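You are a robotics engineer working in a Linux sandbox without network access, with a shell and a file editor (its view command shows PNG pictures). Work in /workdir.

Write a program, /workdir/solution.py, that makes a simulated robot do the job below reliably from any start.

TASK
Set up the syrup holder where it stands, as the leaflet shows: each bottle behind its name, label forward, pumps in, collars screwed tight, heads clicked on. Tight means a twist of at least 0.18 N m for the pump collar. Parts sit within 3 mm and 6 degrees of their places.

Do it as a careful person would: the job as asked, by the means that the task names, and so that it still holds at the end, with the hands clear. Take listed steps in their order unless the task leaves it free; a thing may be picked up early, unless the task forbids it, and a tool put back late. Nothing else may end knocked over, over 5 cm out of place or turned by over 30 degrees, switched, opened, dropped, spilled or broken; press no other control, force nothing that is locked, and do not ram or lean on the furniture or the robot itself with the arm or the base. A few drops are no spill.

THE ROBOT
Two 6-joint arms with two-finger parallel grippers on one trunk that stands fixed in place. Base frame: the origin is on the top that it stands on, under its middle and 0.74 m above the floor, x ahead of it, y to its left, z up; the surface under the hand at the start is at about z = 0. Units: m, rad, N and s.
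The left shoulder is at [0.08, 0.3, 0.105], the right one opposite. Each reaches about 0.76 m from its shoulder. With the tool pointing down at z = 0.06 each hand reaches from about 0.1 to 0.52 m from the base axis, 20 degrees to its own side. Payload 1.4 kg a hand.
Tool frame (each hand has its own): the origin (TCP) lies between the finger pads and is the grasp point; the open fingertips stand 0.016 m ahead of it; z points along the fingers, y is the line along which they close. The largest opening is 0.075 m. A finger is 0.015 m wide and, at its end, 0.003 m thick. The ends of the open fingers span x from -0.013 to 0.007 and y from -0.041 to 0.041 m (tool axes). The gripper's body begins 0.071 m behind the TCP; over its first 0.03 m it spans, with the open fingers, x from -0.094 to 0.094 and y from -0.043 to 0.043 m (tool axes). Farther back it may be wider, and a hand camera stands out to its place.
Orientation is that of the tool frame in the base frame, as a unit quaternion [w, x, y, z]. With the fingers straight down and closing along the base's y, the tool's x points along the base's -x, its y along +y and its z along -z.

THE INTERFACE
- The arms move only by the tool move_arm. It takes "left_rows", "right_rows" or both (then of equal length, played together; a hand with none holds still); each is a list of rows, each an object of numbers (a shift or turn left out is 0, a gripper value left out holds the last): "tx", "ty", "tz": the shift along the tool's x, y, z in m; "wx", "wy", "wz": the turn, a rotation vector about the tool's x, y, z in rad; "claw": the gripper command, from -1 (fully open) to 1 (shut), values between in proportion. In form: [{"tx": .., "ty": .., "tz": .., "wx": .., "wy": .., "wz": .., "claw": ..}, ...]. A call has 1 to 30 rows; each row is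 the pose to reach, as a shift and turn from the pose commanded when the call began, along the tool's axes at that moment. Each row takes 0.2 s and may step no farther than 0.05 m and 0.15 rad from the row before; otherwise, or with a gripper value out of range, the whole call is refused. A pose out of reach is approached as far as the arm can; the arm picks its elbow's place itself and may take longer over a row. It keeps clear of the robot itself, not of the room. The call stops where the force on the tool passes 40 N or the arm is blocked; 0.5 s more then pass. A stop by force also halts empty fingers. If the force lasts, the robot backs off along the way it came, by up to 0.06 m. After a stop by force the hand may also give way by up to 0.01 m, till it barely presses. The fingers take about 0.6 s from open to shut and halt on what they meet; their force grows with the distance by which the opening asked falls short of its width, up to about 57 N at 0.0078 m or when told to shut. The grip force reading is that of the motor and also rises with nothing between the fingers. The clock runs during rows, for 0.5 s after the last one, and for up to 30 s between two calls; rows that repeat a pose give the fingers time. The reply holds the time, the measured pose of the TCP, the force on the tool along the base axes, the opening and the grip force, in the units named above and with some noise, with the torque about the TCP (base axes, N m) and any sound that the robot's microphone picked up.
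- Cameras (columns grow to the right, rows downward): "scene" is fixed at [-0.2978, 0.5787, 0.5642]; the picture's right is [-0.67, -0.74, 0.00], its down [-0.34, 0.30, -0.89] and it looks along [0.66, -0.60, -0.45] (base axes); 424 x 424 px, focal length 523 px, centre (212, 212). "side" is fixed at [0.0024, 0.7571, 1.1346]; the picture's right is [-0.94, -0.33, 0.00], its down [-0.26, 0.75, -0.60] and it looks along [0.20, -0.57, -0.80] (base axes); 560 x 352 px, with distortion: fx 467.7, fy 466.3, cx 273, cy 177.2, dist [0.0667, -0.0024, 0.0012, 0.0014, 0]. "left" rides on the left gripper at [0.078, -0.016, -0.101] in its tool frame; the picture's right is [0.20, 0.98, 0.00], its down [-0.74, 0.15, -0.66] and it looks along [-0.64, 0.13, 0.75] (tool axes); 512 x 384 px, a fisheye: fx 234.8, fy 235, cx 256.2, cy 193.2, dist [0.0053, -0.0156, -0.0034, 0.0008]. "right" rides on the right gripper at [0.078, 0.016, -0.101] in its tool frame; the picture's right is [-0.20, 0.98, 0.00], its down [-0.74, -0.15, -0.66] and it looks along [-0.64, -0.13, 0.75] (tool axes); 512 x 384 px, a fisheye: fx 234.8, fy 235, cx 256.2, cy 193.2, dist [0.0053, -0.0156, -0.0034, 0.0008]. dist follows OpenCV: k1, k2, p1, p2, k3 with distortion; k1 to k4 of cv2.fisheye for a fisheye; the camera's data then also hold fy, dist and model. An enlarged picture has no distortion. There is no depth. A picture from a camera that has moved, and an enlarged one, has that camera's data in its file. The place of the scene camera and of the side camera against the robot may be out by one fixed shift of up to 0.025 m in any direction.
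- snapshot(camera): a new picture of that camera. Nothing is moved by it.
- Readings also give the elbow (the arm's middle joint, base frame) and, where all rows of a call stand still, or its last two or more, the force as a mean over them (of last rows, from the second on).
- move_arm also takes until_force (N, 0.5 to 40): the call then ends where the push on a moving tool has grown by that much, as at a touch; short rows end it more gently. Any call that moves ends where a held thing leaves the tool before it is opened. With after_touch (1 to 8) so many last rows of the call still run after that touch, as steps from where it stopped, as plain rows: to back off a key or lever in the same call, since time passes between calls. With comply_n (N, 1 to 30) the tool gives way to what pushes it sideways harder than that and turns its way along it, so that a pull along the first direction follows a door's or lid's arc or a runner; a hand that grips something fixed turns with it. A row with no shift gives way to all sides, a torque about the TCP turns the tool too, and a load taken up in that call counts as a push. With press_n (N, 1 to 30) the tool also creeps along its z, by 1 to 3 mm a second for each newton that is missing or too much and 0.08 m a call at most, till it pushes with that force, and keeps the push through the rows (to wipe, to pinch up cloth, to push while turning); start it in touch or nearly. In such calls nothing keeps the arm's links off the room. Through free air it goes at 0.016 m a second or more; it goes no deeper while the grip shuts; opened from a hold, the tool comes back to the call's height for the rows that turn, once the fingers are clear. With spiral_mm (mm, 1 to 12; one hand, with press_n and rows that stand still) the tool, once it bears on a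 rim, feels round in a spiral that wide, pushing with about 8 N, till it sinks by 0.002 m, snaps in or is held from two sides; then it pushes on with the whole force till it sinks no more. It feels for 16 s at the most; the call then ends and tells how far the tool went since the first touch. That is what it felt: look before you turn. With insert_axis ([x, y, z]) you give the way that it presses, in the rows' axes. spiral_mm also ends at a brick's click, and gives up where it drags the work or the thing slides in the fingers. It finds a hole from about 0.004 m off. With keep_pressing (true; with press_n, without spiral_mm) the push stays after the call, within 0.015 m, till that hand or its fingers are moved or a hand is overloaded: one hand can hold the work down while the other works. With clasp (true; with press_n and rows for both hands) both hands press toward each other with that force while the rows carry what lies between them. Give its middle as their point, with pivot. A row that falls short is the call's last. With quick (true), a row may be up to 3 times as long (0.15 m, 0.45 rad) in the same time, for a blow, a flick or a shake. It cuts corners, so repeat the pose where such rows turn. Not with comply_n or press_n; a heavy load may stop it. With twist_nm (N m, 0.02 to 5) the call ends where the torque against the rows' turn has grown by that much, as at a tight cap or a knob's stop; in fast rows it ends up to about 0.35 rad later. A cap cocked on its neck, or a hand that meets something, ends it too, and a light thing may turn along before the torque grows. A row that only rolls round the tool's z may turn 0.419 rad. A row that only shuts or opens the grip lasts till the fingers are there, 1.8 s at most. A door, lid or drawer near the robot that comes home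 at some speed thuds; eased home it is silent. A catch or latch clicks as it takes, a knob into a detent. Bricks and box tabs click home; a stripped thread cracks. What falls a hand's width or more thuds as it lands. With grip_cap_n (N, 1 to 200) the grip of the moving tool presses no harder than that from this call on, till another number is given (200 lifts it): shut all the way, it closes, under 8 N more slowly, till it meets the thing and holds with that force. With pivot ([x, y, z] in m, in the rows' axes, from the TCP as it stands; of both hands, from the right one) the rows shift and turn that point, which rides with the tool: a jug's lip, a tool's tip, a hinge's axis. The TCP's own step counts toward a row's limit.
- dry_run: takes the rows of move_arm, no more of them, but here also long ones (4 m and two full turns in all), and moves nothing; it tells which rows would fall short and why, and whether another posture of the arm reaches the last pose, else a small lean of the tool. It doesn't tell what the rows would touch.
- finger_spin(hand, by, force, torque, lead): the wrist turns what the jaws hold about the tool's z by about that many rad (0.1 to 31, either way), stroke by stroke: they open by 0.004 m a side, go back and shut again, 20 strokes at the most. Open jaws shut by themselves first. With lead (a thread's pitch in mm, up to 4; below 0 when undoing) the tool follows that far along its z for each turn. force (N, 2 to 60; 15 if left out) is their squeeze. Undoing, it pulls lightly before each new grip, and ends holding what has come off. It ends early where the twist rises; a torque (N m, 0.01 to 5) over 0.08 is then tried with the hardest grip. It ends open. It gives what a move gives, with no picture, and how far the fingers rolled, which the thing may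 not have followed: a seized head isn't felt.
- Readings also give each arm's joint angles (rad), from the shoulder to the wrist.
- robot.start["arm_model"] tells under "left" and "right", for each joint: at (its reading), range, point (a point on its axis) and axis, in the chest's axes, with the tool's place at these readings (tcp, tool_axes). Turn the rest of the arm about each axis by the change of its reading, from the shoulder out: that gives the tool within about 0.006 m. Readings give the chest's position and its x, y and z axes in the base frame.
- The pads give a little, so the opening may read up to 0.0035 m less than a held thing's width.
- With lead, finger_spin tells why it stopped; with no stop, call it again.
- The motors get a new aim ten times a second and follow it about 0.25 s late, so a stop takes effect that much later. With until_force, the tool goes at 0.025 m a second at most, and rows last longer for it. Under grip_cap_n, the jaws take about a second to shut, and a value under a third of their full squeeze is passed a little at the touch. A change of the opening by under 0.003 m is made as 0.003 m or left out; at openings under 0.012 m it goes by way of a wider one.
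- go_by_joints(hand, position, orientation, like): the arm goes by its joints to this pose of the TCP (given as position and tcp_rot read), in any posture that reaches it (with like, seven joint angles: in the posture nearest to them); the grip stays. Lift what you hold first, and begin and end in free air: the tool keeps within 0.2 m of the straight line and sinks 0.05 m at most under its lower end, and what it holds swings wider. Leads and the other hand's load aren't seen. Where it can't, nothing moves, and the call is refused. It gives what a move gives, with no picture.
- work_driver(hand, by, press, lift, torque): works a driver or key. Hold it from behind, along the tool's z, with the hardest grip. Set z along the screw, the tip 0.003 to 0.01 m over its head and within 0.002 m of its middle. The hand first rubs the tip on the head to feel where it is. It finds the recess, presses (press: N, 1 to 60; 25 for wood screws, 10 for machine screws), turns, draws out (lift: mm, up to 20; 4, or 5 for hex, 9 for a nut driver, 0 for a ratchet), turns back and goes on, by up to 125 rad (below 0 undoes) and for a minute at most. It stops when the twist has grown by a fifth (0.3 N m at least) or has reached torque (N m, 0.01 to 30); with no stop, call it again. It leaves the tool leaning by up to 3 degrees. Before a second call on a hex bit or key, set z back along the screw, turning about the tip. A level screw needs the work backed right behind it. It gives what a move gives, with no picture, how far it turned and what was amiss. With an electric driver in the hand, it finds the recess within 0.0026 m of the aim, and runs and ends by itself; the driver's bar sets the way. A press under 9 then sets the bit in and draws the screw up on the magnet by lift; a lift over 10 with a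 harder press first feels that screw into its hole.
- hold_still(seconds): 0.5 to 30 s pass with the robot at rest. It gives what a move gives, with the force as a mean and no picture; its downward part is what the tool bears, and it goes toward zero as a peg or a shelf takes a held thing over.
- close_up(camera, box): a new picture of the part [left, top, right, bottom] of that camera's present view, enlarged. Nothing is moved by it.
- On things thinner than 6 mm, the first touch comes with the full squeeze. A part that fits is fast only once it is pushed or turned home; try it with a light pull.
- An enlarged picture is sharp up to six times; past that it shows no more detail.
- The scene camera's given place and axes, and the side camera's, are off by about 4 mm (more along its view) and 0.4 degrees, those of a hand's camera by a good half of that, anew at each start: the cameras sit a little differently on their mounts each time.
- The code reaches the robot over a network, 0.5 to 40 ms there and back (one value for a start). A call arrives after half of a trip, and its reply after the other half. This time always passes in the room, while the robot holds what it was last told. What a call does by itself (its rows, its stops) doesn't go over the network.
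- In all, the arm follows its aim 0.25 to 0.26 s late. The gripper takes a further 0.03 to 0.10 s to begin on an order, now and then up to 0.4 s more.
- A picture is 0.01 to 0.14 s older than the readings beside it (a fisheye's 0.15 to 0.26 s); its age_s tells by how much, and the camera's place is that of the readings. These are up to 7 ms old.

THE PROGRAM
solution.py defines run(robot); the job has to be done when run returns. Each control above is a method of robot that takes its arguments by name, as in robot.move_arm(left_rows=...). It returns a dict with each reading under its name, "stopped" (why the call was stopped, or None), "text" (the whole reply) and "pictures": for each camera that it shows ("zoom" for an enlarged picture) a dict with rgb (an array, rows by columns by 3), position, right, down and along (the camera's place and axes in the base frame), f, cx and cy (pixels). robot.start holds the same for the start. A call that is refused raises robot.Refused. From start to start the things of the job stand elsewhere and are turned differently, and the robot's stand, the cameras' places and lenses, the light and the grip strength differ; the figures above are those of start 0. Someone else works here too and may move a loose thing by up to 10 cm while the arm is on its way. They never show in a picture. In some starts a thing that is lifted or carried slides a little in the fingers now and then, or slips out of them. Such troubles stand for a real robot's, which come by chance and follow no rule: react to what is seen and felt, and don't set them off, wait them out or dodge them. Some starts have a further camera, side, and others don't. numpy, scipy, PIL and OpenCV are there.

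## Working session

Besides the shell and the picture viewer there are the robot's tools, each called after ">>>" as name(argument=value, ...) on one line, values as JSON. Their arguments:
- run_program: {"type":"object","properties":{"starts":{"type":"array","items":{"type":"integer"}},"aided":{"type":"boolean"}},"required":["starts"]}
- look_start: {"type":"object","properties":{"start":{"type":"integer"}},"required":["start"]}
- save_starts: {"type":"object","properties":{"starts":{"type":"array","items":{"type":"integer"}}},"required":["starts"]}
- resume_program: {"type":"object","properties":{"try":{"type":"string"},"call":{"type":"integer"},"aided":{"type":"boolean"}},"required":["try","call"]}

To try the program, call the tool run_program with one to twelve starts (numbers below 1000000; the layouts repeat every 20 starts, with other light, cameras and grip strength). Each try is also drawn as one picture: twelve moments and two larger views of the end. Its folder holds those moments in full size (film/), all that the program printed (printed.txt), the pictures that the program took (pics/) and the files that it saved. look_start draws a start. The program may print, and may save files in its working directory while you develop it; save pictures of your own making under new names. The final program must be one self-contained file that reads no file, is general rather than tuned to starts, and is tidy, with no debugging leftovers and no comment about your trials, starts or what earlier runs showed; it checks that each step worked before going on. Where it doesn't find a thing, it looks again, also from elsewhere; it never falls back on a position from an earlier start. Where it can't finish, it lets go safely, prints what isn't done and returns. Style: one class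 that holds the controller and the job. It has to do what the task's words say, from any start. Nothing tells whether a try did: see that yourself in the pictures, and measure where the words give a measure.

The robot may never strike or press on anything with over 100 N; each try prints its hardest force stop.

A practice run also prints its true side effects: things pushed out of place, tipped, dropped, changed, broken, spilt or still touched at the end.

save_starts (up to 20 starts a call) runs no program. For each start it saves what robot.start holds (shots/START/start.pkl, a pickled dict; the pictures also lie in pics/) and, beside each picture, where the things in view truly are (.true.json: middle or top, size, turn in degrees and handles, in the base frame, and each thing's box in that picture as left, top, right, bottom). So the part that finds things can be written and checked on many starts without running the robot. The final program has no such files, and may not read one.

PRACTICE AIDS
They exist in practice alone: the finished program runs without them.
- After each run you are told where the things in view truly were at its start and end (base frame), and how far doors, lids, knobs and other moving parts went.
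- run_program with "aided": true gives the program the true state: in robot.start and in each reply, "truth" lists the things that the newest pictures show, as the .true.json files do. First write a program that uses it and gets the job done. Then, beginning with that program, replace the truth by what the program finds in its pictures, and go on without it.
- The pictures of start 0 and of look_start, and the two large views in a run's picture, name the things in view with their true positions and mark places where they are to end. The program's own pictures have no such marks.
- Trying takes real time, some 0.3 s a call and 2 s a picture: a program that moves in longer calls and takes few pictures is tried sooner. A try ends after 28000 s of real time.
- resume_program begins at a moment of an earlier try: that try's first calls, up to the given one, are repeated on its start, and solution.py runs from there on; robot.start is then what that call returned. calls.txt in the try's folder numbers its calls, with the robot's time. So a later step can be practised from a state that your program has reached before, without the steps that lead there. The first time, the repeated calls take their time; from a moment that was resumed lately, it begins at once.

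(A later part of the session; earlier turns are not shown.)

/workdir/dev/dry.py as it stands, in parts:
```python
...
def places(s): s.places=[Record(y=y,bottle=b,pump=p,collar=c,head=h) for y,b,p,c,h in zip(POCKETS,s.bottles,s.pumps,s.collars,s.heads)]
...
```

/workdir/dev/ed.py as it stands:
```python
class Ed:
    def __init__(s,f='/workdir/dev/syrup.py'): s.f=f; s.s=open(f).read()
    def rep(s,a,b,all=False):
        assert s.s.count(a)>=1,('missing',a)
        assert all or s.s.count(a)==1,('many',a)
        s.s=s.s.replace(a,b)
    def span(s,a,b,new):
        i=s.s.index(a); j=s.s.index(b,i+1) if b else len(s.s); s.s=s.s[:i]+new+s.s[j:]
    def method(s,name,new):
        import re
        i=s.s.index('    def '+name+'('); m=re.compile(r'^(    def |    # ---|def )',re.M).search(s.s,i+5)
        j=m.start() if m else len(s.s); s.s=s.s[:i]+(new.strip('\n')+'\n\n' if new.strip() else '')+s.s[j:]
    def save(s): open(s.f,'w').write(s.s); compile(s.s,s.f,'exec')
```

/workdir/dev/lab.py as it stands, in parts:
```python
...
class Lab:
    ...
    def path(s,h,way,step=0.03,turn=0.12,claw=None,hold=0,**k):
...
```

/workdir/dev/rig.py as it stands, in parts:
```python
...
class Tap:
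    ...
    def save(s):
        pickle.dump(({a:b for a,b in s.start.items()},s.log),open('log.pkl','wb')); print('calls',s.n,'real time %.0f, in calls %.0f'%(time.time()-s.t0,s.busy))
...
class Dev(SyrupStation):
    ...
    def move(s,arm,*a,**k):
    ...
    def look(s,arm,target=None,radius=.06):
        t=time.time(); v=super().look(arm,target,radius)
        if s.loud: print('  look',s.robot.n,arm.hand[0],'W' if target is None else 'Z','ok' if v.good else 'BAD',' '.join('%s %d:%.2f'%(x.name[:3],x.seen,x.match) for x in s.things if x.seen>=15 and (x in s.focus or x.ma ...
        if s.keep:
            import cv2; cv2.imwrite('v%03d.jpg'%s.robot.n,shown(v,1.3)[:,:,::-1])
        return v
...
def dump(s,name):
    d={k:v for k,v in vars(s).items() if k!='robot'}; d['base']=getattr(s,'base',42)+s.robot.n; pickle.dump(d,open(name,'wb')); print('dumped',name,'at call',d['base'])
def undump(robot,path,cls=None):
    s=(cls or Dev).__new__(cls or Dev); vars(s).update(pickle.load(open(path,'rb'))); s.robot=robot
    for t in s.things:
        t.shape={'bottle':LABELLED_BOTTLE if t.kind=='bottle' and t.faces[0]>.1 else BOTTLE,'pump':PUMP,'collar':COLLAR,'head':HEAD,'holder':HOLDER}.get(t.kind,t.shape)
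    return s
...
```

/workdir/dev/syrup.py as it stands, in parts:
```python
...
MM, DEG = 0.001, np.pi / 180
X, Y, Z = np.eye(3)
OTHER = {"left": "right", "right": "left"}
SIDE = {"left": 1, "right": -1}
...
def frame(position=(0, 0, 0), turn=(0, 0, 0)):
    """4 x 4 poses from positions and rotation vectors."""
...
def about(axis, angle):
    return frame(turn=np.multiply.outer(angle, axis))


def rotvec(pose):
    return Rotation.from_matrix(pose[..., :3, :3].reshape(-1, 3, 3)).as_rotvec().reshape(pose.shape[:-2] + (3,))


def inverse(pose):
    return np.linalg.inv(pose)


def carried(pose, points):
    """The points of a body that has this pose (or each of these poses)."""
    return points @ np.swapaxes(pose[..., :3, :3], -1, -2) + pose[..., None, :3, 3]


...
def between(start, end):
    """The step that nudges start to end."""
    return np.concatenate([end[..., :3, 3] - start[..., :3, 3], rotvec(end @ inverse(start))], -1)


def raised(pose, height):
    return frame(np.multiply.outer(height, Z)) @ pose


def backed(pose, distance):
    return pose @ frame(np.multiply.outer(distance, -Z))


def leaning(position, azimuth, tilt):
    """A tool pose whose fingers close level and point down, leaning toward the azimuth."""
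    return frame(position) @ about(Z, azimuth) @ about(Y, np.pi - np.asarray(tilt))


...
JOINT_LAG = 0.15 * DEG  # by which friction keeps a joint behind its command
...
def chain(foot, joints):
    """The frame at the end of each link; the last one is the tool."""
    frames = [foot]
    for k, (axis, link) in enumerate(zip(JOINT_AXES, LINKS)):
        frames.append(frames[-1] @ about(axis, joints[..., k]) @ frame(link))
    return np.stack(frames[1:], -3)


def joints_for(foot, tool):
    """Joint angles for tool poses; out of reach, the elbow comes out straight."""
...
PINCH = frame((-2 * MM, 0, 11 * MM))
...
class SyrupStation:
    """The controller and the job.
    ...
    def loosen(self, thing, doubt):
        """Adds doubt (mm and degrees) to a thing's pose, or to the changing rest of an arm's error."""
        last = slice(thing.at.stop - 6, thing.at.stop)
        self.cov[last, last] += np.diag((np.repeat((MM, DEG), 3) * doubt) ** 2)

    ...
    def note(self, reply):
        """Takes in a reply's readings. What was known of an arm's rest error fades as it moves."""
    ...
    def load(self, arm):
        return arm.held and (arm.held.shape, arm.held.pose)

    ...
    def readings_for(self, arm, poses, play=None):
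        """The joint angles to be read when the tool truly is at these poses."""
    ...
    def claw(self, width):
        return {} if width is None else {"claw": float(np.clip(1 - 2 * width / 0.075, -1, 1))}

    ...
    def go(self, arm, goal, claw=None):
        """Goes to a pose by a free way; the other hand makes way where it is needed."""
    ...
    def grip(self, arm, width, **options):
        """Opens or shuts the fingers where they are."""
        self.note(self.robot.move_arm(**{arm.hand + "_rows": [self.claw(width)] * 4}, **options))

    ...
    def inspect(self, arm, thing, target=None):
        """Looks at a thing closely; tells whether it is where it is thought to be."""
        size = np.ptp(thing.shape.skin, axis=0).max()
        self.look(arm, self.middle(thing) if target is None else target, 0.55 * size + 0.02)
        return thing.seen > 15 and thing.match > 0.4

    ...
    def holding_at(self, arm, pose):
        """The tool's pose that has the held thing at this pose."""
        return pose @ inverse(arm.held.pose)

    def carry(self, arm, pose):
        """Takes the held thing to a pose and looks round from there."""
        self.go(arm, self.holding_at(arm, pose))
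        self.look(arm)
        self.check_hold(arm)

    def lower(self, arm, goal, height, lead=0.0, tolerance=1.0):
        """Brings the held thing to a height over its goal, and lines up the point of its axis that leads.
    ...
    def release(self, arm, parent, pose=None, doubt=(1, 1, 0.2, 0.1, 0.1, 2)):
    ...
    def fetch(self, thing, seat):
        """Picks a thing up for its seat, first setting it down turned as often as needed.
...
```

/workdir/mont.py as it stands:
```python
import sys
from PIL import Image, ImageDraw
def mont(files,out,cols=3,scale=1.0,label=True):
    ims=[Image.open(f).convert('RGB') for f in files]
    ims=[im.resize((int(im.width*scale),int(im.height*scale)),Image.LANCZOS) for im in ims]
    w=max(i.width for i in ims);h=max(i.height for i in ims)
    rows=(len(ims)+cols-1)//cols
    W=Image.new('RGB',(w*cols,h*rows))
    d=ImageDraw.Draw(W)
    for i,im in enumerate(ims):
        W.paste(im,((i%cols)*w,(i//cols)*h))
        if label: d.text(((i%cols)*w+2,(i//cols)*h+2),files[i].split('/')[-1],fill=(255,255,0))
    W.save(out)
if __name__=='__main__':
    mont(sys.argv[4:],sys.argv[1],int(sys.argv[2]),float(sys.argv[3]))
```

>>> resume_program(try="runs/017_start35", call=244, aided=true)

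```text
start 35: the program ran to its end; ended at 410 s after 36 calls; force stops 0; side effects: none; picture: runs/018_start35/film.png
truly, at the start (base frame, m): vanilla syrup bottle middle [0.42, 0.102, 0.073], turned -90.0 degrees; syrup pump middle [0.425, -0.062, 0.094], turned -90.0 degrees; caramel syrup bottle middle [0.42, 0.014, 0.073], turned -90.0 degrees; syrup pump middle [0.425, -0.127, 0.094], turned -90.0 degrees; mint syrup bottle middle [0.434, 0.192, 0.073], turned 83.0 degrees; syrup pump middle [0.425, -0.192, 0.094], turned -90.0 degrees; pump collar middle [0.223, 0.185, 0.017], turned 90.0 degrees; pump head middle [0.22, -0.186, 0.019], turned 0.0 degrees; pump collar middle [0.291, 0.185, 0.017], turned 90.0 degrees; pump head middle [0.282, -0.186, 0.019], turned 0.0 degrees; pump collar middle [0.353, 0.185, 0.017], turned 90.0 degrees; pump head middle [0.344, -0.186, 0.019], turned 0.0 degrees; syrup leaflet middle [0.551, -0.466, 0.133], turned -88.0 degrees; small drying board middle [0.335, 0.0, 0.067], turned -90.0 degrees; syrup holder middle [0.265, 0.0, 0.025], turned -90.0 degrees; yellow bar cloth middle [0.321, 0.699, 0.023], its own corners [[0.331, 0.802, 0.012], [0.331, 0.694, 0.005], [0.335, 0.575, 0.038], [0.234, 0.734, 0.005]], 33% lying open
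truly, at the end (base frame, m): vanilla syrup bottle middle [0.266, 0.074, 0.081], turned -90.0 degrees; syrup pump middle [0.346, 0.089, 0.031], turned -46.0 degrees; caramel syrup bottle middle [0.265, -0.001, 0.081], turned -90.0 degrees; syrup pump middle [0.265, -0.002, 0.106], turned -50.0 degrees; mint syrup bottle middle [0.266, -0.104, 0.076], turned 0.0 degrees; syrup pump middle [0.198, -0.019, 0.033], turned 4.0 degrees; pump collar middle [0.223, 0.185, 0.017], turned 90.0 degrees; pump head middle [0.22, -0.186, 0.019], turned 0.0 degrees; pump collar middle [0.291, 0.185, 0.017], turned 90.0 degrees; pump head middle [0.282, -0.186, 0.019], turned 0.0 degrees; pump collar middle [0.266, 0.074, 0.15], turned 94.0 degrees; pump head middle [0.344, -0.186, 0.019], turned 0.0 degrees; syrup holder middle [0.265, 0.0, 0.025], turned -90.0 degrees; small drying board middle [0.335, 0.0, 0.067], turned -90.0 degrees
4.4 -11.3] 0° off [0.9 0.2 1.7] [ 0.   0.2 -0.1] F [0. 1. 1.] w 53.0
  look 8 l Z ok col 84:0.95
  move 10 l by [ 0.  0. 50.] 0° off [-1.2 -0.5 -1.6] [ 0.1  0.2 -0.1] F [ 2.  0. -1.] w 35.2
  look 11 l Z ok col 65:0.78 held(344.9 188.8 56.3 | 0.6 -0.4 19.4)
  move 12 l by [ -88.1 -112.5  142.5] 2° off [ 1.8 -0.1 -0.7] [ 0.1 -0.3  0.2] F [ 0.  2. -3.] w 35.2
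  look 13 l W ok pum 90:0.17 pum 131:0.21 van 119:0.84 min 107:0.18 col 65:1.00 held(260.8 75.5 198.1 | -0.4 0.1 21.0)
  look 14 l Z ok pum 48:0.06 col 64:1.00 held(261.1 75.4 198.3 | -0.8 0.2 20.9)
  move 15 l by [ -3.1   0.4 -15.1] 1° off [-1.1 -1.   0.8] [ 0.   0.  -0.2] F [ 2. -0.  1.] w 35.2
  look 16 l Z ok pum 73:0.10 van 29:0.79 col 64:0.83 held(257.7 73.8 182.8 | -0.6 -0.3 20.2)
  look 17 r Z ok pum 86:0.12 col 40:1.00 held(253.9 76.0 185.3 | -0.5 -0.0 20.4)
  move 18 l by [ 4.4 -0.2 -2.2] 0° off [-0.8  1.4  0.4] [-0.3 -0.1 -0. ] F [-0. -1.  1.] w 35.2
  look 19 l Z ok pum 71:0.13 van 31:0.81 col 70:0.70 held(258.3 76.8 183.5 | -0.4 -0.4 20.2)
  look 20 r Z ok pum 84:0.11 col 40:1.00 held(257.8 77.1 183.7 | -0.3 -0.2 19.9)
  move 21 l by [  0.5  -1.2 -24.5] 0° off [-0.2  0.4 -1.2] [0.5 0.1 0.1] F [ 4. -3.  4.] w 35.2
  look 22 l Z ok pum 74:0.22 van 60:0.65 col 56:0.66 held(259.0 75.8 158.3 | 0.2 -0.9 20.6)
  look 23 r Z ok pum 47:0.19 van 46:0.85 col 38:0.89 held(258.2 76.0 158.4 | 0.1 -1.0 20.7)
  look 24 r Z ok pum 47:0.19 van 62:0.90 col 38:0.95 held(258.1 76.1 158.4 | -0.2 -1.0 20.7)
    bottle [266, 74, 81] -90.0 0 collar [266, 74, 166] 92.0 1 T [0.06, 0.1, -0.12]
    bottle [266, 74, 81] -90.0 0 collar [266, 74, 157] 92.0 1 T [0.05, 0.03, -0.05]
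0.014 (1.1 -0.1 15.7 | 0.0 0.2 -0.1) [0.7, -0.5, 0.7]
    bottle [265, 74, 81] -90.0 1 collar [264, 74, 150] 93.0 1 T [0.02, 0.19, -0.09]
0.008 (-0.3 0.3 9.0 | 0.0 0.2 -0.4) [1.4, -1.3, 2.8]
    bottle [265, 74, 81] -90.0 1 collar [264, 74, 150] 93.0 1 T [0.13, 0.28, -0.08]
0.002 (-0.0 0.5 8.8 | -0.3 1.1 -0.4) [0.6, 0.4, 5.1]
    bottle [266, 73, 81] -90.0 1 collar [266, 73, 150] 94.0 1 T [0.17, 0.38, -0.1]
-0.002 (1.1 -0.9 8.2 | -0.6 1.6 -0.2) [-1.0, 1.8, 11.8]
   ! 33 move_arm None ["left hand out of reach, approached as far as the arm can: row 1 (row 1: the arm can't take that pose from this posture; short by 0.0 m and 0.052 rad)"]
    bottle [266, 74, 81] -90.0 0 collar [266, 74, 150] 94.0 0 T [-0.04, 0.01, -0.01]
(0.6 0.0 8.5 | 2.0 0.9 -0.1) 0.9074074074074074
dumped /workdir/dev/c_35.pkl at call 280
calls 36 real time 64, in calls 51
```

```bash
cd /workdir; ls runs/018_start35/film | head -20; sed -n '1,3p;43,50p' runs/018_start35/calls.txt | cut -c1-130;  echo; sed -n '1,3p;43,50p' runs/017_start35/calls.txt | cut -c1-130; wc -l runs/01[78]_start35/calls.txt
```

```text
00_119s.png
01_141s.png
02_161s.png
03_181s.png
04_202s.png
05_227s.png
06_239s.png
07_268s.png
08_298s.png
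09_332s.png
10_370s.png
11_410s.png
1 3.5 s move_arm
2 6.6 s move_arm
3 7.6 s move_arm
43 132.2 s move_arm
44 134.9 s move_arm
45 134.9 s snapshot
46 135.3 s close_up
47 137.2 s move_arm
48 137.2 s close_up
49 138.9 s move_arm
50 139.0 s close_up

1 3.5 s move_arm
2 6.6 s move_arm
3 7.6 s move_arm
43 132.2 s move_arm
44 134.9 s move_arm
45 134.9 s snapshot
46 135.3 s close_up
47 137.2 s move_arm
48 137.2 s close_up
49 138.9 s move_arm
50 139.0 s close_up
  244 runs/017_start35/calls.txt
  280 runs/018_start35/calls.txt
  524 total
```

View /workdir/runs/018_start35/film.png

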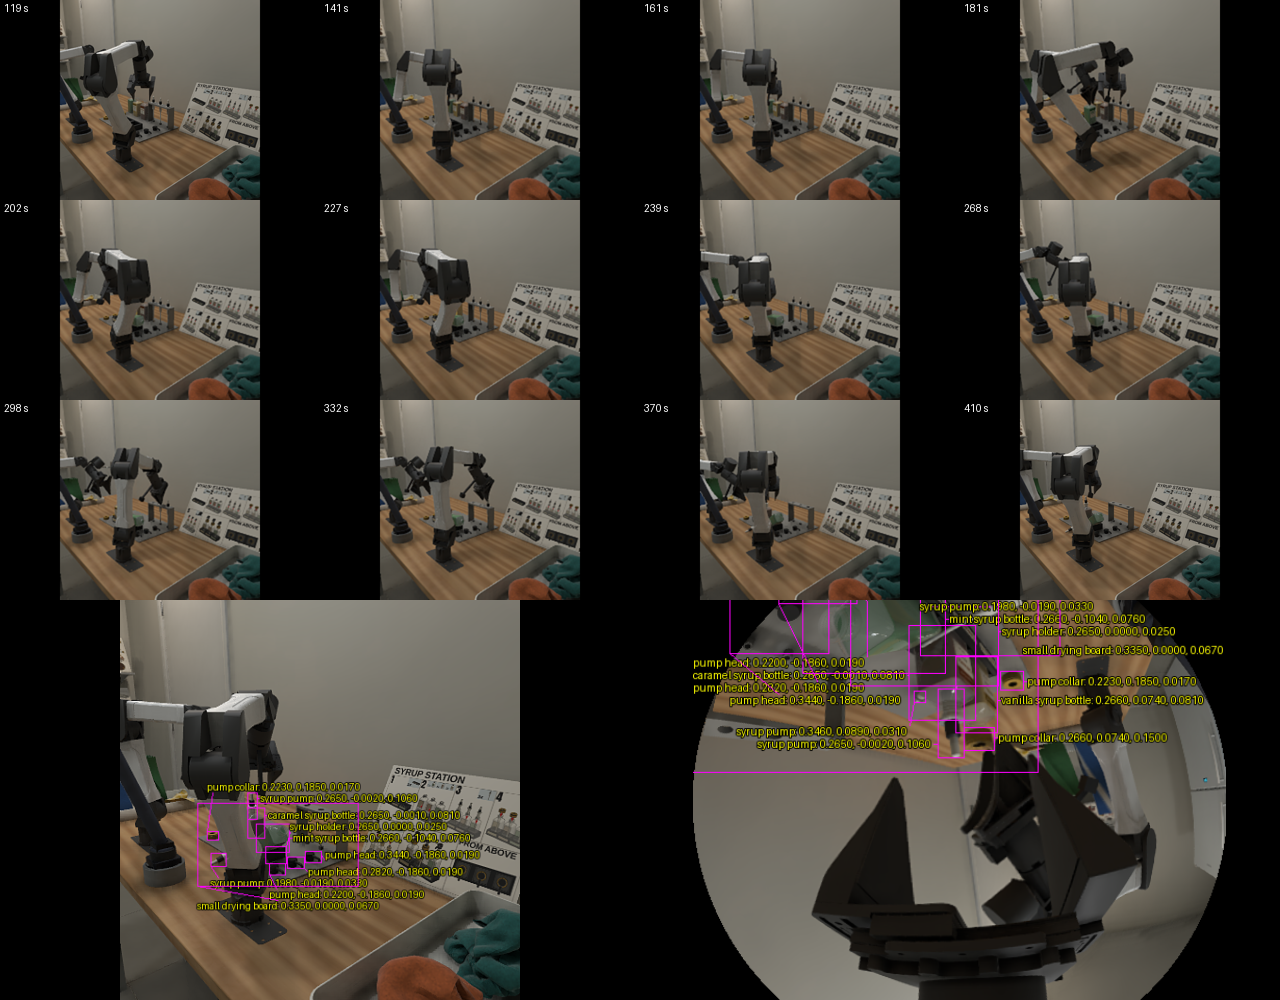

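```bash
cd /workdir; diff <(head -244 runs/018_start35/calls.txt) runs/017_start35/calls.txt | head -20; grep -n "" runs/017_start35/printed.txt | sed -n 18,47p | cut -c1-140
```

```text
52,56c52,56
< 52 142.8 s move_arm
< 53 142.8 s close_up
< 54 147.6 s move_arm
< 55 147.6 s snapshot
< 56 148.1 s close_up
---
> 52 142.7 s move_arm
> 53 142.7 s close_up
> 54 147.7 s move_arm
> 55 147.7 s snapshot
> 56 148.2 s close_up
58,60c58,60
< 58 150.6 s close_up
< 59 150.9 s close_up
< 60 152.9 s move_arm
---
> 58 150.7 s close_up
> 59 151.0 s close_up
> 60 153.0 s move_arm
18:  move 20 l by [-7.4 21.9 32.7] 0° off [ 0.  -2.   2.1] [-0.7  0.3 -0.4] F [-0. -0. -1.] w 43.9
19:  look 21 l Z ok min 124:0.71
20:  move 22 l by [-17.9 -22.5  -0.7] 67° off [0.3 0.2 2.1] [-0.3  0.3 -0. ] F [ 3. -0. -0.] w 43.9
21:  move 23 r by [ -28.2 -241.2   59.2] 9° off [-1.2  0.6 -0.4] [-0.  -0.3 -0.1] F [ 1.  2. -2.] w 75.0
22:  look 24 l W ok min 124:0.69
23:  look 25 l Z ok min 124:0.73
24:  move 26 l by [  9.8  -1.5 -24. ] 0° off [-0.3 -0.2  1.6] [-0.1 -0.4 -0. ] F [-0. -1.  1.] w 43.9
25:  look 27 l Z ok min 125:0.74
26:  move 28 l by [  6.9  -0.1 -15.1] 0° off [-0.6  0.2 -0.1] [ 0.2 -0.2  0.1] F [-0. -1.  1.] w 43.9
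27:  look 29 l Z ok min 122:0.77
28:  move 31 l by [ 0.  0. 49.] 0° off [ -4.7   2.3 -10.3] [0.5 2.6 0.2] F [-3.  1. -6.] w 27.4
29:  look 32 l Z ok min 120:0.73 held(414.7 204.4 46.3 | 3.0 -0.4 62.5)
30:  move 33 l by [-155.5 -271.1   16.9] 61° off [ 0.5  4.8 -5.7] [ 1.6 -0.9 -0.1] F [-1.  3. -6.] w 27.2
31:  look 34 l W ok min 120:0.47 held(265.6 -70.4 62.0 | -1.0 -1.0 0.7)
32:  look 35 l Z ok min 168:0.66 held(265.0 -69.2 61.8 | -0.7 -1.7 -2.3)
33:  move 36 l by [ -2.7  -1.2 -12.5] 4° off [ 0.1 -0.  -2.8] [ 0.7  0.1 -0.3] F [ 2. -4. -2.] w 27.2
34:  look 37 l Z ok min 167:0.79 held(261.4 -71.9 47.7 | 0.1 -0.8 0.3)
35:  look 38 r Z ok min 173:0.80 held(261.4 -72.2 47.2 | -0.1 -0.6 0.3)
36:  move 39 l by [-0.3 -0.3  2. ] 1° off [-0.1  0.3 -1.9] [0.2 0.3 0.1] F [ 0. -1. -3.] w 27.2
37:  look 40 l Z ok min 167:0.77 held(260.0 -72.6 47.3 | 0.4 -0.5 1.3)
38:  look 41 r Z ok min 174:0.83 held(260.0 -72.9 47.2 | 0.3 -0.3 1.3)
39:  move 42 l by [  0.2   0.1 -17.8] 0° off [ 0.1 -0.7  1.4] [-0.1 -0.  -0. ] F [ 1. -3. -0.] w 27.2
40:  look 43 l Z ok min 133:0.76 held(261.2 -74.2 31.2 | 0.0 -0.1 1.2)
41:  look 44 r Z ok min 138:0.83 held(261.3 -74.3 31.3 | -0.1 0.1 1.3)
42:  move 45 l by [  0.1   0.6 -20.8] 0° off [-0.4  0.3  4.7] [-0.7 -0.4  0.1] F [ 1. -1.  3.] w 27.2
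43:  move 47 l by [-8.6 17.  35.2] 0° off [ 0.9 -3.7  6. ] [-1.6 -0.9 -0. ] F [-0.  0. -1.] w 43.1
44:  look 48 l Z ok min 134:0.75
45:== bottle True 48 mint syrup b [0.265, -0.076, 0.081] yaw -91.0 tilt 0
46:  move 49 l by [143.2  90.8 -13.5] 25° off [1.4 2.7 2.9] [-0.4 -0.2  0.1] F [-2.  2. -2.] w 43.1
47:  move 50 r by [-115.3  132.4  -30.6] 12° off [-1.5  0.8  1.2] [0.4 0.  0.2] F [1. 1. 1.] w 75.0
```

```bash
cd /workdir; cat > solution.py <<'EOF'
import sys; sys.path.insert(0,'/workdir/dev')
from rig import *
def run(robot):
    r=Tap(robot); s=undump(r,'/workdir/dev/p_35.pkl'); s.keep=True
    for t in (s.places[0].pump,s.places[2].pump,s.places[2].bottle): t.lost=True
    try:
        p=s.places[1]; c=p.collar; s.focus=[c,p.pump,p.bottle]
        def tr(tag=''):
            s.look(other,carried(p.bottle.world,.14*Z[None])[0],.05)
            T=[t for t in r.truth if 'centre' in t and abs(t['centre'][0]-.265)<.02 and abs(t['centre'][1])<.02 and 'holder' not in t['name']]
            print(tag,' '.join('%s %d %d %d y%d t%d'%(t['name'][-6:-3],*np.round(np.array(t['centre'])/MM),t['yaw'],t['tilt']) for t in T),'T%.2f'%s.reply[arm.hand+'_torque'][2],'F%.0f'%s.reply[arm.hand+'_contact_force'][2],'h%.1f'%((inverse(seat())@c.world)[2,3]/MM))
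        arm,seat=s.fetch(c,lambda: p.bottle.world@frame(.117*Z)); other=s.arms[OTHER[arm.hand]]
        s.carry(arm,raised(seat(),.066)); s.lower(arm,seat,.05,0,1.5*MM); s.lower(arm,seat,.026,0,1*MM); tr()
        for h in (.014,.006):
            s.move(arm,[s.holding_at(arm,raised(seat(),h))],speed=.03); tr()
        s.release(arm,p.bottle,inverse(p.bottle.world)@c.world,(1,1,3,2,2,0)); tr(); s.inspect(arm,c)
        def tool(az,dz=0): return leaning(c.world[:3,3]+(.0105+dz)*Z,az*DEG,17*DEG)@inverse(PINCH)
        s.go(arm,backed(tool(0),.02),.048); s.move(arm,[tool(0)],speed=.05); s.inspect(arm,c)
        for k in range(9):
            s.move(arm,[tool(0)],speed=.05); s.grip(arm,0); tr('grip')
            t0=arm.world; piv=carried(t0,PINCH[None,:3,3])[0]; c0=c.world[:3,3].copy()
            ok=True
            for a in (0,1,2):
                ok=s.move(arm,[frame(c0-.003*Z*(1+b/120*.33))@about(Z,-b*DEG)@frame(-c0)@t0 for b in np.arange(10,41,10)+40*a],speed=.12,twist_nm=.35)
                if a==2 or not ok: s.loosen(c,(.3,.3,1,.3,.3,0)); tr(' %d'%a)
                else: print('   T',s.reply[arm.hand+'_torque'][2],end='')
                if not ok: break
            s.grip(arm,.048); s.loosen(c,(.5,.5,1,.5,.5,0))
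            if not ok: break
            s.move(arm,[tool(a) for a in np.arange(-110,1,10)]); s.inspect(arm,c)
        tr('end'); dump(s,'/workdir/dev/c_35.pkl')
    except Exception: traceback.print_exc(limit=-3); dump(s,'/tmp/fail.pkl')
    finally: r.save()
EOF
```

```text
(no output)
```

>>> resume_program(try="runs/017_start35", call=244, aided=true)

```text
start 35: the program ran to its end; ended at 515 s after 105 calls; force stops 0; side effects: none; picture: runs/019_start35/film.png
truly, at the start (base frame, m): vanilla syrup bottle middle [0.42, 0.102, 0.073], turned -90.0 degrees; syrup pump middle [0.425, -0.062, 0.094], turned -90.0 degrees; caramel syrup bottle middle [0.42, 0.014, 0.073], turned -90.0 degrees; syrup pump middle [0.425, -0.127, 0.094], turned -90.0 degrees; mint syrup bottle middle [0.434, 0.192, 0.073], turned 83.0 degrees; syrup pump middle [0.425, -0.192, 0.094], turned -90.0 degrees; pump collar middle [0.223, 0.185, 0.017], turned 90.0 degrees; pump head middle [0.22, -0.186, 0.019], turned 0.0 degrees; pump collar middle [0.291, 0.185, 0.017], turned 90.0 degrees; pump head middle [0.282, -0.186, 0.019], turned 0.0 degrees; pump collar middle [0.353, 0.185, 0.017], turned 90.0 degrees; pump head middle [0.344, -0.186, 0.019], turned 0.0 degrees; syrup leaflet middle [0.551, -0.466, 0.133], turned -88.0 degrees; small drying board middle [0.335, 0.0, 0.067], turned -90.0 degrees; syrup holder middle [0.265, 0.0, 0.025], turned -90.0 degrees; yellow bar cloth middle [0.321, 0.699, 0.023], its own corners [[0.331, 0.802, 0.012], [0.331, 0.694, 0.005], [0.335, 0.575, 0.038], [0.234, 0.734, 0.005]], 33% lying open
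truly, at the end (base frame, m): vanilla syrup bottle middle [0.266, 0.074, 0.081], turned -90.0 degrees; syrup pump middle [0.346, 0.089, 0.031], turned -46.0 degrees; caramel syrup bottle middle [0.265, 0.0, 0.081], turned -92.0 degrees; syrup pump middle [0.265, 0.001, 0.106], turned -51.0 degrees; mint syrup bottle middle [0.266, -0.104, 0.075], turned 0.0 degrees; syrup pump middle [0.197, -0.019, 0.033], turned 15.0 degrees; pump collar middle [0.223, 0.185, 0.017], turned 90.0 degrees; pump head middle [0.22, -0.186, 0.019], turned 0.0 degrees; pump collar middle [0.265, 0.0, 0.143], turned 104.0 degrees; pump head middle [0.282, -0.186, 0.019], turned 0.0 degrees; pump collar middle [0.353, 0.185, 0.017], turned 90.0 degrees; pump head middle [0.344, -0.186, 0.019], turned 0.0 degrees; syrup holder middle [0.265, 0.0, 0.025], turned -90.0 degrees; small drying board middle [0.335, 0.0, 0.067], turned -90.0 degrees
f [ 0.2 -0.5 -0.4] [ 0.3 -0.   0.1] F [-4.  8. -6.] w 47.9
  look 81 r Z ok car 80:0.96 col 35:1.00
grip bot 265 0 81 y-93 t0 p p 265 0 106 y-52 t0 col 265 0 145 y-3 t0 T-0.01 F-0 h4.2
  move 82 l by [ 0.9  2.9 -3.3] 40° off [-0.8  0.7  3. ] [-0.5 -0.2  0.3] F [ 1. -2.  3.] w 35.7
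   T 0.06  move 83 l by [ 3.4  1.  -3.3] 40° off [-1.   0.3  2.5] [-0.4  0.  -0. ] F [-1.  1.  1.] w 35.7
   T 0.07  move 84 l by [ 4.  -0.7 -2.8] 40° off [-1.2  0.1  2.2] [-0.1  0.1  0.1] F [-2.  1.  3.] w 35.7
  look 85 r Z ok pum 87:0.69 car 80:0.93 col 36:0.67
 2 bot 265 0 81 y-93 t0 p p 264 1 106 y-53 t0 col 264 0 145 y-123 t1 T0.07 F3 h3.3
  move 87 l by [-6.9 -3.7  5.5] 120° off [ 2.1 -0.7 -3.1] [ 0.2 -0.5 -0.6] F [-1.  2. -1.] w 47.9
  look 88 l Z ok pum 64:0.80 car 41:0.80 col 50:0.94
  move 89 l by [-1.6  0.2  2.3] 1° off [ 0.1 -0.6  0. ] [ 0.2 -0.2  0.1] F [0. 1. 0.] w 47.9
  look 91 r Z ok car 79:0.95 col 36:1.00
grip bot 265 0 81 y-93 t0 p p 265 0 106 y-53 t0 col 265 0 144 y-123 t0 T-0.01 F0 h3.0
  move 92 l by [ 0.9  3.5 -3.3] 40° off [-0.2  1.   2.9] [-0.4 -0.1 -0.1] F [ 1. -2.  2.] w 35.9
   T 0.05  move 93 l by [ 3.1  1.1 -3.2] 40° off [-0.8 -0.3  2.3] [-0.3 -0.1  0.6] F [-1.  2.  2.] w 35.9
   T 0.02  move 94 l by [ 4.4  0.  -2.6] 41° off [-0.7 -0.2  2.5] [-0.4  0.3 -0.1] F [-2.  1.  1.] w 35.9
  look 95 r Z ok pum 89:0.67 car 78:0.92 col 38:0.68
 2 bot 265 0 81 y-93 t0 p p 264 0 106 y-53 t0 col 264 0 143 y117 t0 T0.02 F1 h2.2
  move 97 l by [-8.2 -3.8  5.3] 120° off [ 1.4 -0.7 -4.1] [-0.1 -0.4 -0.1] F [-0.  2. -2.] w 47.9
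  look 98 l Z ok pum 54:0.94 car 41:0.80 col 50:0.92
  move 99 l by [-1.1  0.2  3.6] 0° off [-0.6  0.8 -0.2] [ 0.4 -0.2 -0.1] F [-1.  4. -4.] w 47.9
  look 101 r Z ok car 79:0.89 col 37:1.00
grip bot 265 0 81 y-93 t0 p p 265 0 106 y-53 t0 col 265 0 143 y117 t0 T-0.02 F0 h2.0
   ! 102 move_arm stopped in row 4 (left hand): the torque grew by the amount asked; the commanded pose is now the measured one ['stopped in row 4 (left hand): the torque grew by the amount asked; the commanded pose is now the measured one']
  move 102 l by [ 1.4  3.5 -3.3] 40° off [-1.3 -1.7  3.1] [-0.5 -0.3 26.3] F [-1.  2. -1.] w 35.9
  look 103 r Z ok car 78:0.90 col 36:0.97
 0 bot 266 1 81 y-92 t0 p p 265 1 106 y-51 t0 col 266 1 143 y104 t0 T0.00 F-1 h2.1
  look 105 r Z ok car 78:0.91 col 31:1.00
end bot 265 0 81 y-92 t0 p p 265 1 106 y-51 t0 col 265 0 143 y104 t0 T0.08 F-1 h1.7
dumped /workdir/dev/c_35.pkl at call 349
calls 105 real time 265, in calls 245
```

```bash
cd /workdir; grep -v "^  look" runs/019_start35/printed.txt | sed 's/  move.*off//' | cut -c1-120 | grep -v "^ \[" | grep -v "^   T" | head -30; python mont.py pics/m.png 2 0.8 runs/019_start35/v0{26,27}.jpg runs/019_start35/v{098,105}.jpg; ls runs/019_start35/v02*
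```

```text
 bot 265 -1 81 y-90 t0 p p 265 -2 106 y-50 t0 col 266 -2 169 y120 t0 T0.00 F2 h27.8
 bot 265 -1 81 y-90 t0 p p 265 -2 106 y-50 t0 col 264 -3 155 y120 t1 T-0.05 F3 h14.0
 bot 265 -1 81 y-90 t0 p p 265 -2 106 y-50 t0 col 264 -3 155 y120 t2 T-0.03 F5 h13.7
 bot 265 -1 81 y-90 t0 p p 265 -2 106 y-50 t0 col 265 -1 150 y116 t0 T-0.06 F-0 h8.7
grip bot 265 0 81 y-90 t0 p p 265 0 106 y-50 t0 col 265 0 150 y116 t0 T0.00 F0 h8.5
 2 bot 265 0 81 y-93 t0 p p 265 0 106 y-53 t0 col 265 0 149 y-4 t0 T0.07 F4 h7.7
grip bot 265 0 81 y-93 t0 p p 265 0 106 y-53 t0 col 265 0 149 y-4 t0 T0.02 F0 h7.5
 2 bot 265 0 81 y-93 t0 p p 264 0 106 y-53 t0 col 264 0 148 y-124 t0 T-0.03 F1 h6.6
grip bot 265 0 81 y-93 t0 p p 265 0 106 y-53 t0 col 265 0 148 y-123 t0 T-0.05 F-0 h6.5
 2 bot 265 0 81 y-93 t0 p p 264 0 106 y-53 t0 col 265 0 147 y117 t0 T0.07 F1 h5.5
grip bot 265 0 81 y-93 t0 p p 264 1 106 y-53 t0 col 265 1 147 y117 t1 T0.01 F1 h5.6
 2 bot 265 0 81 y-93 t0 p p 265 0 106 y-53 t0 col 265 0 145 y-4 t0 T0.06 F0 h4.7
grip bot 265 0 81 y-93 t0 p p 265 0 106 y-52 t0 col 265 0 145 y-3 t0 T-0.01 F-0 h4.2
 2 bot 265 0 81 y-93 t0 p p 264 1 106 y-53 t0 col 264 0 145 y-123 t1 T0.07 F3 h3.3
grip bot 265 0 81 y-93 t0 p p 265 0 106 y-53 t0 col 265 0 144 y-123 t0 T-0.01 F0 h3.0
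 2 bot 265 0 81 y-93 t0 p p 264 0 106 y-53 t0 col 264 0 143 y117 t0 T0.02 F1 h2.2
grip bot 265 0 81 y-93 t0 p p 265 0 106 y-53 t0 col 265 0 143 y117 t0 T-0.02 F0 h2.0
   ! 102 move_arm stopped in row 4 (left hand): the torque grew by the amount asked; the commanded pose is now the measu
 0 bot 266 1 81 y-92 t0 p p 265 1 106 y-51 t0 col 266 1 143 y104 t0 T0.00 F-1 h2.1
end bot 265 0 81 y-92 t0 p p 265 1 106 y-51 t0 col 265 0 143 y104 t0 T0.08 F-1 h1.7
dumped /workdir/dev/c_35.pkl at call 349
calls 105 real time 265, in calls 245
runs/019_start35/v020.jpg
runs/019_start35/v022.jpg
runs/019_start35/v023.jpg
runs/019_start35/v025.jpg
runs/019_start35/v026.jpg
runs/019_start35/v027.jpg
runs/019_start35/v029.jpg
```

```bash
cd /workdir/dev; export OMP_NUM_THREADS=1 OPENBLAS_NUM_THREADS=1; cat > a4.py <<'EOF'
from rig import *
def rd(r,h):
    w,*v=r[h+'_tcp_rot']; return frame(r[h+'_position'],Rotation.from_quat([*v,w]).as_rotvec())
E,T,F=[],[],[]
for runs in (['010_start35','017_start35','018_start35'],['010_start35','013_start35'],['010_start35','016_start35']):
  for h in ('left','right'):
    C=None
    for run in runs:
        st,log=pickle.load(open('/workdir/runs/'+run+'/log.pkl','rb'))
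        if C is None: C=rd(st,h); foot=SyrupStation(Record(start=st)).arms[h].foot
        for nm,k,r in log:
            if h+'_rows' in k:
                w=k[h+'_rows'][-1]; C=C@frame([w.get(x,0) for x in('tx','ty','tz')],[w.get(x,0) for x in('wx','wy','wz')])
                q=joints_for(foot,rd(r,h)); J=np.array([between(chain(foot,q)[-1],chain(foot,q+1e-4*e)[-1])/1e-4 for e in np.eye(6)])
                f=np.r_[r[h+'_contact_force'],r[h+'_torque']]
                E.append(q-joints_for(foot,C)); T.append(J@f); F.append((f[2],.025<r[h+'_gripper_width']<.03,*J[:,2]))
E,T,F=map(np.array,(E,T,F)); L=F[:,1]>0
print('Fz loaded',np.median(F[L,0]),'free',np.median(F[~L,0]))
for j in range(6):
    A=np.c_[T[:,j],np.ones(len(T))]; c=np.linalg.lstsq(A,E[:,j],rcond=None)[0]
    m=L&(F[:,0]<-1.5); g=np.median((E[m,j]-np.median(E[~L,j]))/F[m,2+j])
    print(j+1,'K %.1f'%(1/c[0]),'corr %.2f'%np.corrcoef(T[:,j],E[:,j])[0,1],'res %.2f°'%np.degrees(np.std(E[:,j]-A@c)),'mg/K %.3f'%g)
EOF
python a4.py; python - <<'EOF'
import pickle
st,log=pickle.load(open('/workdir/runs/019_start35/log.pkl','rb'))
print([t for t in log[-1][2]['truth'] if 'collar' in t['name']][0]); print([k for k in log[-4][2]])
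EOF
```

```text
Fz loaded -1.6 free 0.35
1 K -3272.6 corr -0.02 res 0.35° mg/K -1218982149.679
2 K 60.7 corr 0.26 res 2.46° mg/K -0.039
3 K -165.3 corr -0.09 res 4.03° mg/K -0.043
4 K 337.8 corr 0.03 res 4.12° mg/K -0.262
5 K 143.8 corr 0.08 res 0.74° mg/K -0.459
6 K -1891.8 corr -0.01 res 0.28° mg/K -0.216
{'name': 'pump collar', 'centre': [0.223, 0.185, 0.017], 'size': [0.037, 0.037, 0.018], 'yaw': 90.0, 'tilt': 0, 'foot_top_z': [0.008, 0.026]}
['stopped', 'text', 't', 'left_position', 'left_tcp_rot', 'left_contact_force', 'left_torque', 'left_gripper_width', 'left_grip_force', 'left_joint angles', 'left_elbow', 'right_position', 'right_tcp_rot', 'right_contact_force', 'right_torque', 'right_gripper_width', 'right_grip_force', 'right_joint angles', 'right_elbow', "left joints allow a turn about the tool's z of", 'chest position', 'chest axes', 'stopped in row 4 (left hand)', 'truth', 'pictures']/workdir/dev/a4.py:21: RuntimeWarning: divide by zero encountered in divide
  m=L&(F[:,0]<-1.5); g=np.median((E[m,j]-np.median(E[~L,j]))/F[m,2+j])
```

```bash
cd /workdir/dev; export OMP_NUM_THREADS=1 OPENBLAS_NUM_THREADS=1; cat > a4.py <<'EOF'
from rig import *
def rd(r,h):
    w,*v=r[h+'_tcp_rot']; return frame(r[h+'_position'],Rotation.from_quat([*v,w]).as_rotvec())
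for run in ('011','013','014','015','016','017'):
  st,log=pickle.load(open('/workdir/runs/%s_start35/log.pkl'%run,'rb'))
  for h in ('left','right'):
    foot=frame((.06,SIDE[h]*.3,.105)); foot=undump(None,'s_35.pkl').arms[h].foot
    M=[(k[h+'_rows'],r) for nm,k,r in log if h+'_rows' in k]
    for (_,r0),(rows,r1) in zip(M,M[1:]):
        if .025<r0[h+'_gripper_width']<.03 and _[-1].get('claw')==1 and 'tz' not in _[-1]:
            w=rows[-1]; C=rd(r0,h)@frame([w.get(x,0) for x in('tx','ty','tz')],[w.get(x,0) for x in('wx','wy','wz')])
            q=joints_for(foot,rd(r1,h)); Jz=np.array([between(chain(foot,q)[-1]@PINCH,chain(foot,q+1e-4*e)[-1]@PINCH)[2]/1e-4 for e in np.eye(6)])
            print(run,h[0],'e°',((q-joints_for(foot,C))/DEG).round(1),'arm',(-Jz).round(2),'F',r1[h+'_contact_force'][2])
EOF
python a4.py
```

```text
011 l e° [ 0.1  0.3  1.9  0.2  0.1 -0. ] arm [-0.    0.44  0.32  0.08 -0.01  0.  ] F -5.8
013 l e° [-0.2  1.3  0.5  0.9 -0.1 -0.2] arm [-0.    0.44  0.32  0.08 -0.01  0.  ] F -7.0
013 l e° [-0.1  1.5  0.6  1.   0.8 -0.3] arm [-0.    0.36  0.3   0.05  0.07  0.  ] F -4.7
013 r e° [-0.1  0.9  1.7  1.4 -0.2 -0.1] arm [-0.    0.51  0.36  0.12 -0.01  0.  ] F -3.8
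014 l e° [-0.1  0.9  0.9  1.1  0.  -0.1] arm [-0.    0.39  0.32  0.08 -0.01  0.  ] F -4.1
014 l e° [-0.   0.5  1.3  0.9  0.  -0.1] arm [ 0.    0.44  0.32  0.08 -0.01  0.  ] F -4.6
015 l e° [-0.2  0.8  1.3  0.7 -0.2 -0.3] arm [-0.    0.39  0.32  0.08 -0.01  0.  ] F -4.1
015 l e° [-0.1  1.4  0.5  1.2 -0.1 -0.3] arm [-0.    0.44  0.32  0.08 -0.    0.  ] F -5.6
016 l e° [-0.2  0.7  1.6  0.5 -0.1 -0.2] arm [ 0.    0.39  0.32  0.08 -0.01  0.  ] F -4.8
016 l e° [-0.1  1.3  0.7  0.2 -0.  -0.1] arm [ 0.    0.44  0.32  0.08 -0.01  0.  ] F -4.7
016 l e° [-0.1  0.9  0.9  0.5  1.2 -0.1] arm [-0.    0.36  0.3   0.05  0.07  0.  ] F -5.0
017 l e° [-0.   0.7  1.4  0.3  0.5 -0.1] arm [-0.    0.36  0.31  0.06  0.05  0.  ] F -5.9
017 l e° [ 0.1  0.9  1.   0.7  0.  -0.1] arm [-0.    0.37  0.32  0.08  0.    0.  ] F -5.8
017 l e° [-0.1  0.9  1.6  0.5 -0.1 -0.1] arm [ 0.    0.44  0.32  0.08 -0.01  0.  ] F -6.4
017 l e° [-0.1  0.4  1.7  0.4 -0.1 -0.1] arm [-0.    0.39  0.32  0.08 -0.01  0.  ] F -5.5
```

```bash
cd /workdir/dev; python - <<'EOF'
from ed import Ed
e=Ed()
e.span("        aims = chain(arm.foot, self.readings_for(arm, path, plays[1:])","    def claw(",'''        arm.play = plays[-1]
        return self.send(arm, self.readings_for(arm, path, plays[1:]) + JOINT_LAG * (plays[1:] - plays[0]), claw, **options)

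    def send(self, arm, joints, claw=None, **options):
        """Plays rows that lead through these joint angles; tells whether they ran to their end."""
        aims, origin = chain(arm.foot, np.vstack([joints, joints[-1]]))[:, -1], arm.read
        for first in range(0, len(aims), 30):
            local = inverse(origin) @ aims[first:first + 30]
            rows = [dict(zip(("tx", "ty", "tz", "wx", "wy", "wz"), map(float, row)), **self.claw(claw))
                    for row in np.hstack([local[:, :3, 3], rotvec(local)])]
            self.note(self.robot.move_arm(**{arm.hand + "_rows": rows}, **options))
            if self.reply["stopped"]:
                return False
            origin = origin @ local[-1]
        return True

    def press(self, arm, forces):
        """Pushes straight down with these forces, row by row: each soft joint is aimed as far on as it gives way."""
        heights = (chain(arm.foot, arm.joints + 1e-4 * np.eye(7, 6))[:, -1] @ PINCH)[:, 2, 3]
        levers = (heights[6] - heights[:6]) / 1e-4
        return self.send(arm, arm.joints + np.outer(forces, levers / JOINT_STIFFNESS))

''')
e.rep("LINK_MASSES = ","JOINT_STIFFNESS = np.array([80, 85, 70, 20, 14, 10])\nLINK_MASSES = ")
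e.save()
EOF
cd ..; cat > solution.py <<'EOF'
import sys; sys.path.insert(0,'/workdir/dev')
from rig import *
def run(robot):
    r=Tap(robot); s=undump(r,'/workdir/dev/p_35.pkl'); s.keep=True; s.loud=False
    for t in (s.places[0].pump,s.places[2].pump,s.places[2].bottle): t.lost=True
    try:
        p=s.places[1]; c=p.collar; s.focus=[c,p.pump,p.bottle]
        def tr(tag='',z=.14):
            h=arm.hand; F=s.reply[h+'_contact_force']; Tq=s.reply[h+'_torque'][2]
            s.look(other,carried(p.bottle.world,z*Z[None])[0],.05)
            T=[t for t in r.truth if 'centre' in t and abs(t['centre'][0]-.26)<.025 and abs(t['centre'][1])<.02]
            print(tag,' '.join('%s %d %d %d y%d t%d'%(t['name'][-6:-3],*np.round(np.array(t['centre'])/MM),t['yaw'],t['tilt']) for t in T),'T%.2f'%Tq,'F',np.round(F),'h%.1f'%((inverse(seat())@c.world)[2,3]/MM))
        arm,seat=s.fetch(c,lambda: p.bottle.world@frame(.118*Z)); other=s.arms[OTHER[arm.hand]]
        s.carry(arm,raised(seat(),.066)); s.lower(arm,seat,.05,0,1.5*MM); s.lower(arm,seat,.024,0,1*MM)
        s.move(arm,[s.holding_at(arm,raised(seat(),.007))],speed=.03); tr()
        s.release(arm,p.bottle,frame(.1255*Z),(.5,.5,3,1,1,0)); s.inspect(arm,c)
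        def tool(az,dz=0): return leaning(c.world[:3,3]+(.0105+dz)*Z,az*DEG,17*DEG)@inverse(PINCH)
        s.go(arm,backed(tool(0),.02),.048); s.move(arm,[tool(0)],speed=.05); s.inspect(arm,c)
        def turned(t0,b): return frame(c0-.003*Z*(1+b/120*.33))@about(Z,-b*DEG)@frame(-c0)@t0
        for k in range(6):
            s.move(arm,[tool(0)],speed=.05); s.grip(arm,0)
            t0=arm.world; c0=c.world[:3,3].copy()
            s.move(arm,[turned(t0,b) for b in np.arange(10,(121 if k<5 else 91),10)],twist_nm=.3)
            s.grip(arm,.048); s.loosen(c,(.5,.5,1,.5,.5,0))
            s.move(arm,[tool(a) for a in np.arange(-90,1,10)]); s.inspect(arm,c)
        s.move(arm,[tool(-20)],speed=.1); s.grip(arm,0); tr('grip'); t0=arm.world; c0=c.world[:3,3].copy()
        az=lambda: np.degrees(np.arctan2(arm.world[1,2],arm.world[0,2]))
        for k in range(22):
            d=frame(c0)@about(Z,-(10 if k<3 else 3)*DEG)@frame(-c0)
            s.move(arm,[d@arm.world],speed=.05); T=s.reply[arm.hand+'_torque'][2]; tr('%.1f'%az())
            if T>.55: break
        s.grip(arm,.048); tr('open'); s.move(arm,[backed(arm.world,.05)])
        c=p.head
        arm,seat=s.fetch(c,lambda: frame(p.bottle.world[:3,3]+.158*Z)@frame(turn=rotvec(s.holder.world))); other=s.arms[OTHER[arm.hand]]
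        s.loud=True; s.focus=[c,p.pump]
        s.carry(arm,raised(seat(),.03)); s.lower(arm,seat,.018,0,.7*MM); s.loud=False; tr('hover',.17)
        for h in (.011,.005,0):
            s.move(arm,[s.holding_at(arm,raised(seat(),h))],speed=.02); s.loosen(c,(.3,.2,.3,.3,.5,.3)); tr(h,.17)
        for F in (4,8,12,16,22):
            s.press(arm,np.r_[np.linspace(0,F,6)[1:],F,F]); tr('F%d'%F,.17); 
            heights=0; s.press(arm,np.linspace(0,-F,4)[1:]); tr('  back',.17)
        s.grip(arm,.044); tr('open',.17); dump(s,'/workdir/dev/c_35.pkl')
    except Exception: traceback.print_exc(limit=-3); dump(s,'/tmp/fail.pkl')
    finally: r.save(); print('.'*2500)
EOF
```

```text
(no output)
```

>>> resume_program(try="runs/017_start35", call=244, aided=true)

```text
start 35: the program ran to its end; ended at 589 s after 166 calls; force stops 1, the hardest at 40 N; side effects: none; picture: runs/020_start35/film.png
truly, at the start (base frame, m): vanilla syrup bottle middle [0.42, 0.102, 0.073], turned -90.0 degrees; syrup pump middle [0.425, -0.062, 0.094], turned -90.0 degrees; caramel syrup bottle middle [0.42, 0.014, 0.073], turned -90.0 degrees; syrup pump middle [0.425, -0.127, 0.094], turned -90.0 degrees; mint syrup bottle middle [0.434, 0.192, 0.073], turned 83.0 degrees; syrup pump middle [0.425, -0.192, 0.094], turned -90.0 degrees; pump collar middle [0.223, 0.185, 0.017], turned 90.0 degrees; pump head middle [0.22, -0.186, 0.019], turned 0.0 degrees; pump collar middle [0.291, 0.185, 0.017], turned 90.0 degrees; pump head middle [0.282, -0.186, 0.019], turned 0.0 degrees; pump collar middle [0.353, 0.185, 0.017], turned 90.0 degrees; pump head middle [0.344, -0.186, 0.019], turned 0.0 degrees; syrup leaflet middle [0.551, -0.466, 0.133], turned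 -88.0 degrees; small drying board middle [0.335, 0.0, 0.067], turned -90.0 degrees; syrup holder middle [0.265, 0.0, 0.025], turned -90.0 degrees; yellow bar cloth middle [0.321, 0.699, 0.023], its own corners [[0.331, 0.802, 0.012], [0.331, 0.694, 0.005], [0.335, 0.575, 0.038], [0.234, 0.734, 0.005]], 33% lying open
truly, at the end (base frame, m): vanilla syrup bottle middle [0.268, 0.107, 0.081], turned -91.0 degrees; syrup pump middle [0.353, 0.103, 0.031], turned -52.0 degrees; caramel syrup bottle middle [0.265, 0.033, 0.081], turned -94.0 degrees; syrup pump middle [0.266, 0.033, 0.106], turned -54.0 degrees; mint syrup bottle middle [0.265, -0.075, 0.07], turned -1.0 degrees; syrup pump middle [0.194, 0.002, 0.032], turned 30.0 degrees; pump collar middle [0.223, 0.185, 0.017], turned 90.0 degrees; pump head middle [0.008, 0.078, 0.011], turned -48.0 degrees; pump collar middle [0.265, 0.033, 0.143], turned 108.0 degrees; pump head middle [0.282, -0.185, 0.019], turned 0.0 degrees; pump collar middle [0.353, 0.185, 0.017], turned 90.0 degrees; pump head middle [0.344, -0.185, 0.019], turned 0.0 degrees; syrup holder middle [0.266, 0.033, 0.025], turned -91.0 degrees; small drying board middle [0.335, 0.0, 0.067], turned -90.0 degrees
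................................................................................................................................................................................................................................................................................................................................................................................................................................................................................................................................................................................................................................................................................................................................................................................................................................................................................................................................................................................................................................................................................................................................................................................................................................................................................................................................................................................................................................................................................................................................................................................................................................................................................................................................................................................................................................................................................................................................................................................................................................................................................................................................................................................................................................................................................................................................................................................................................................................................................................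...................................................................................................
```

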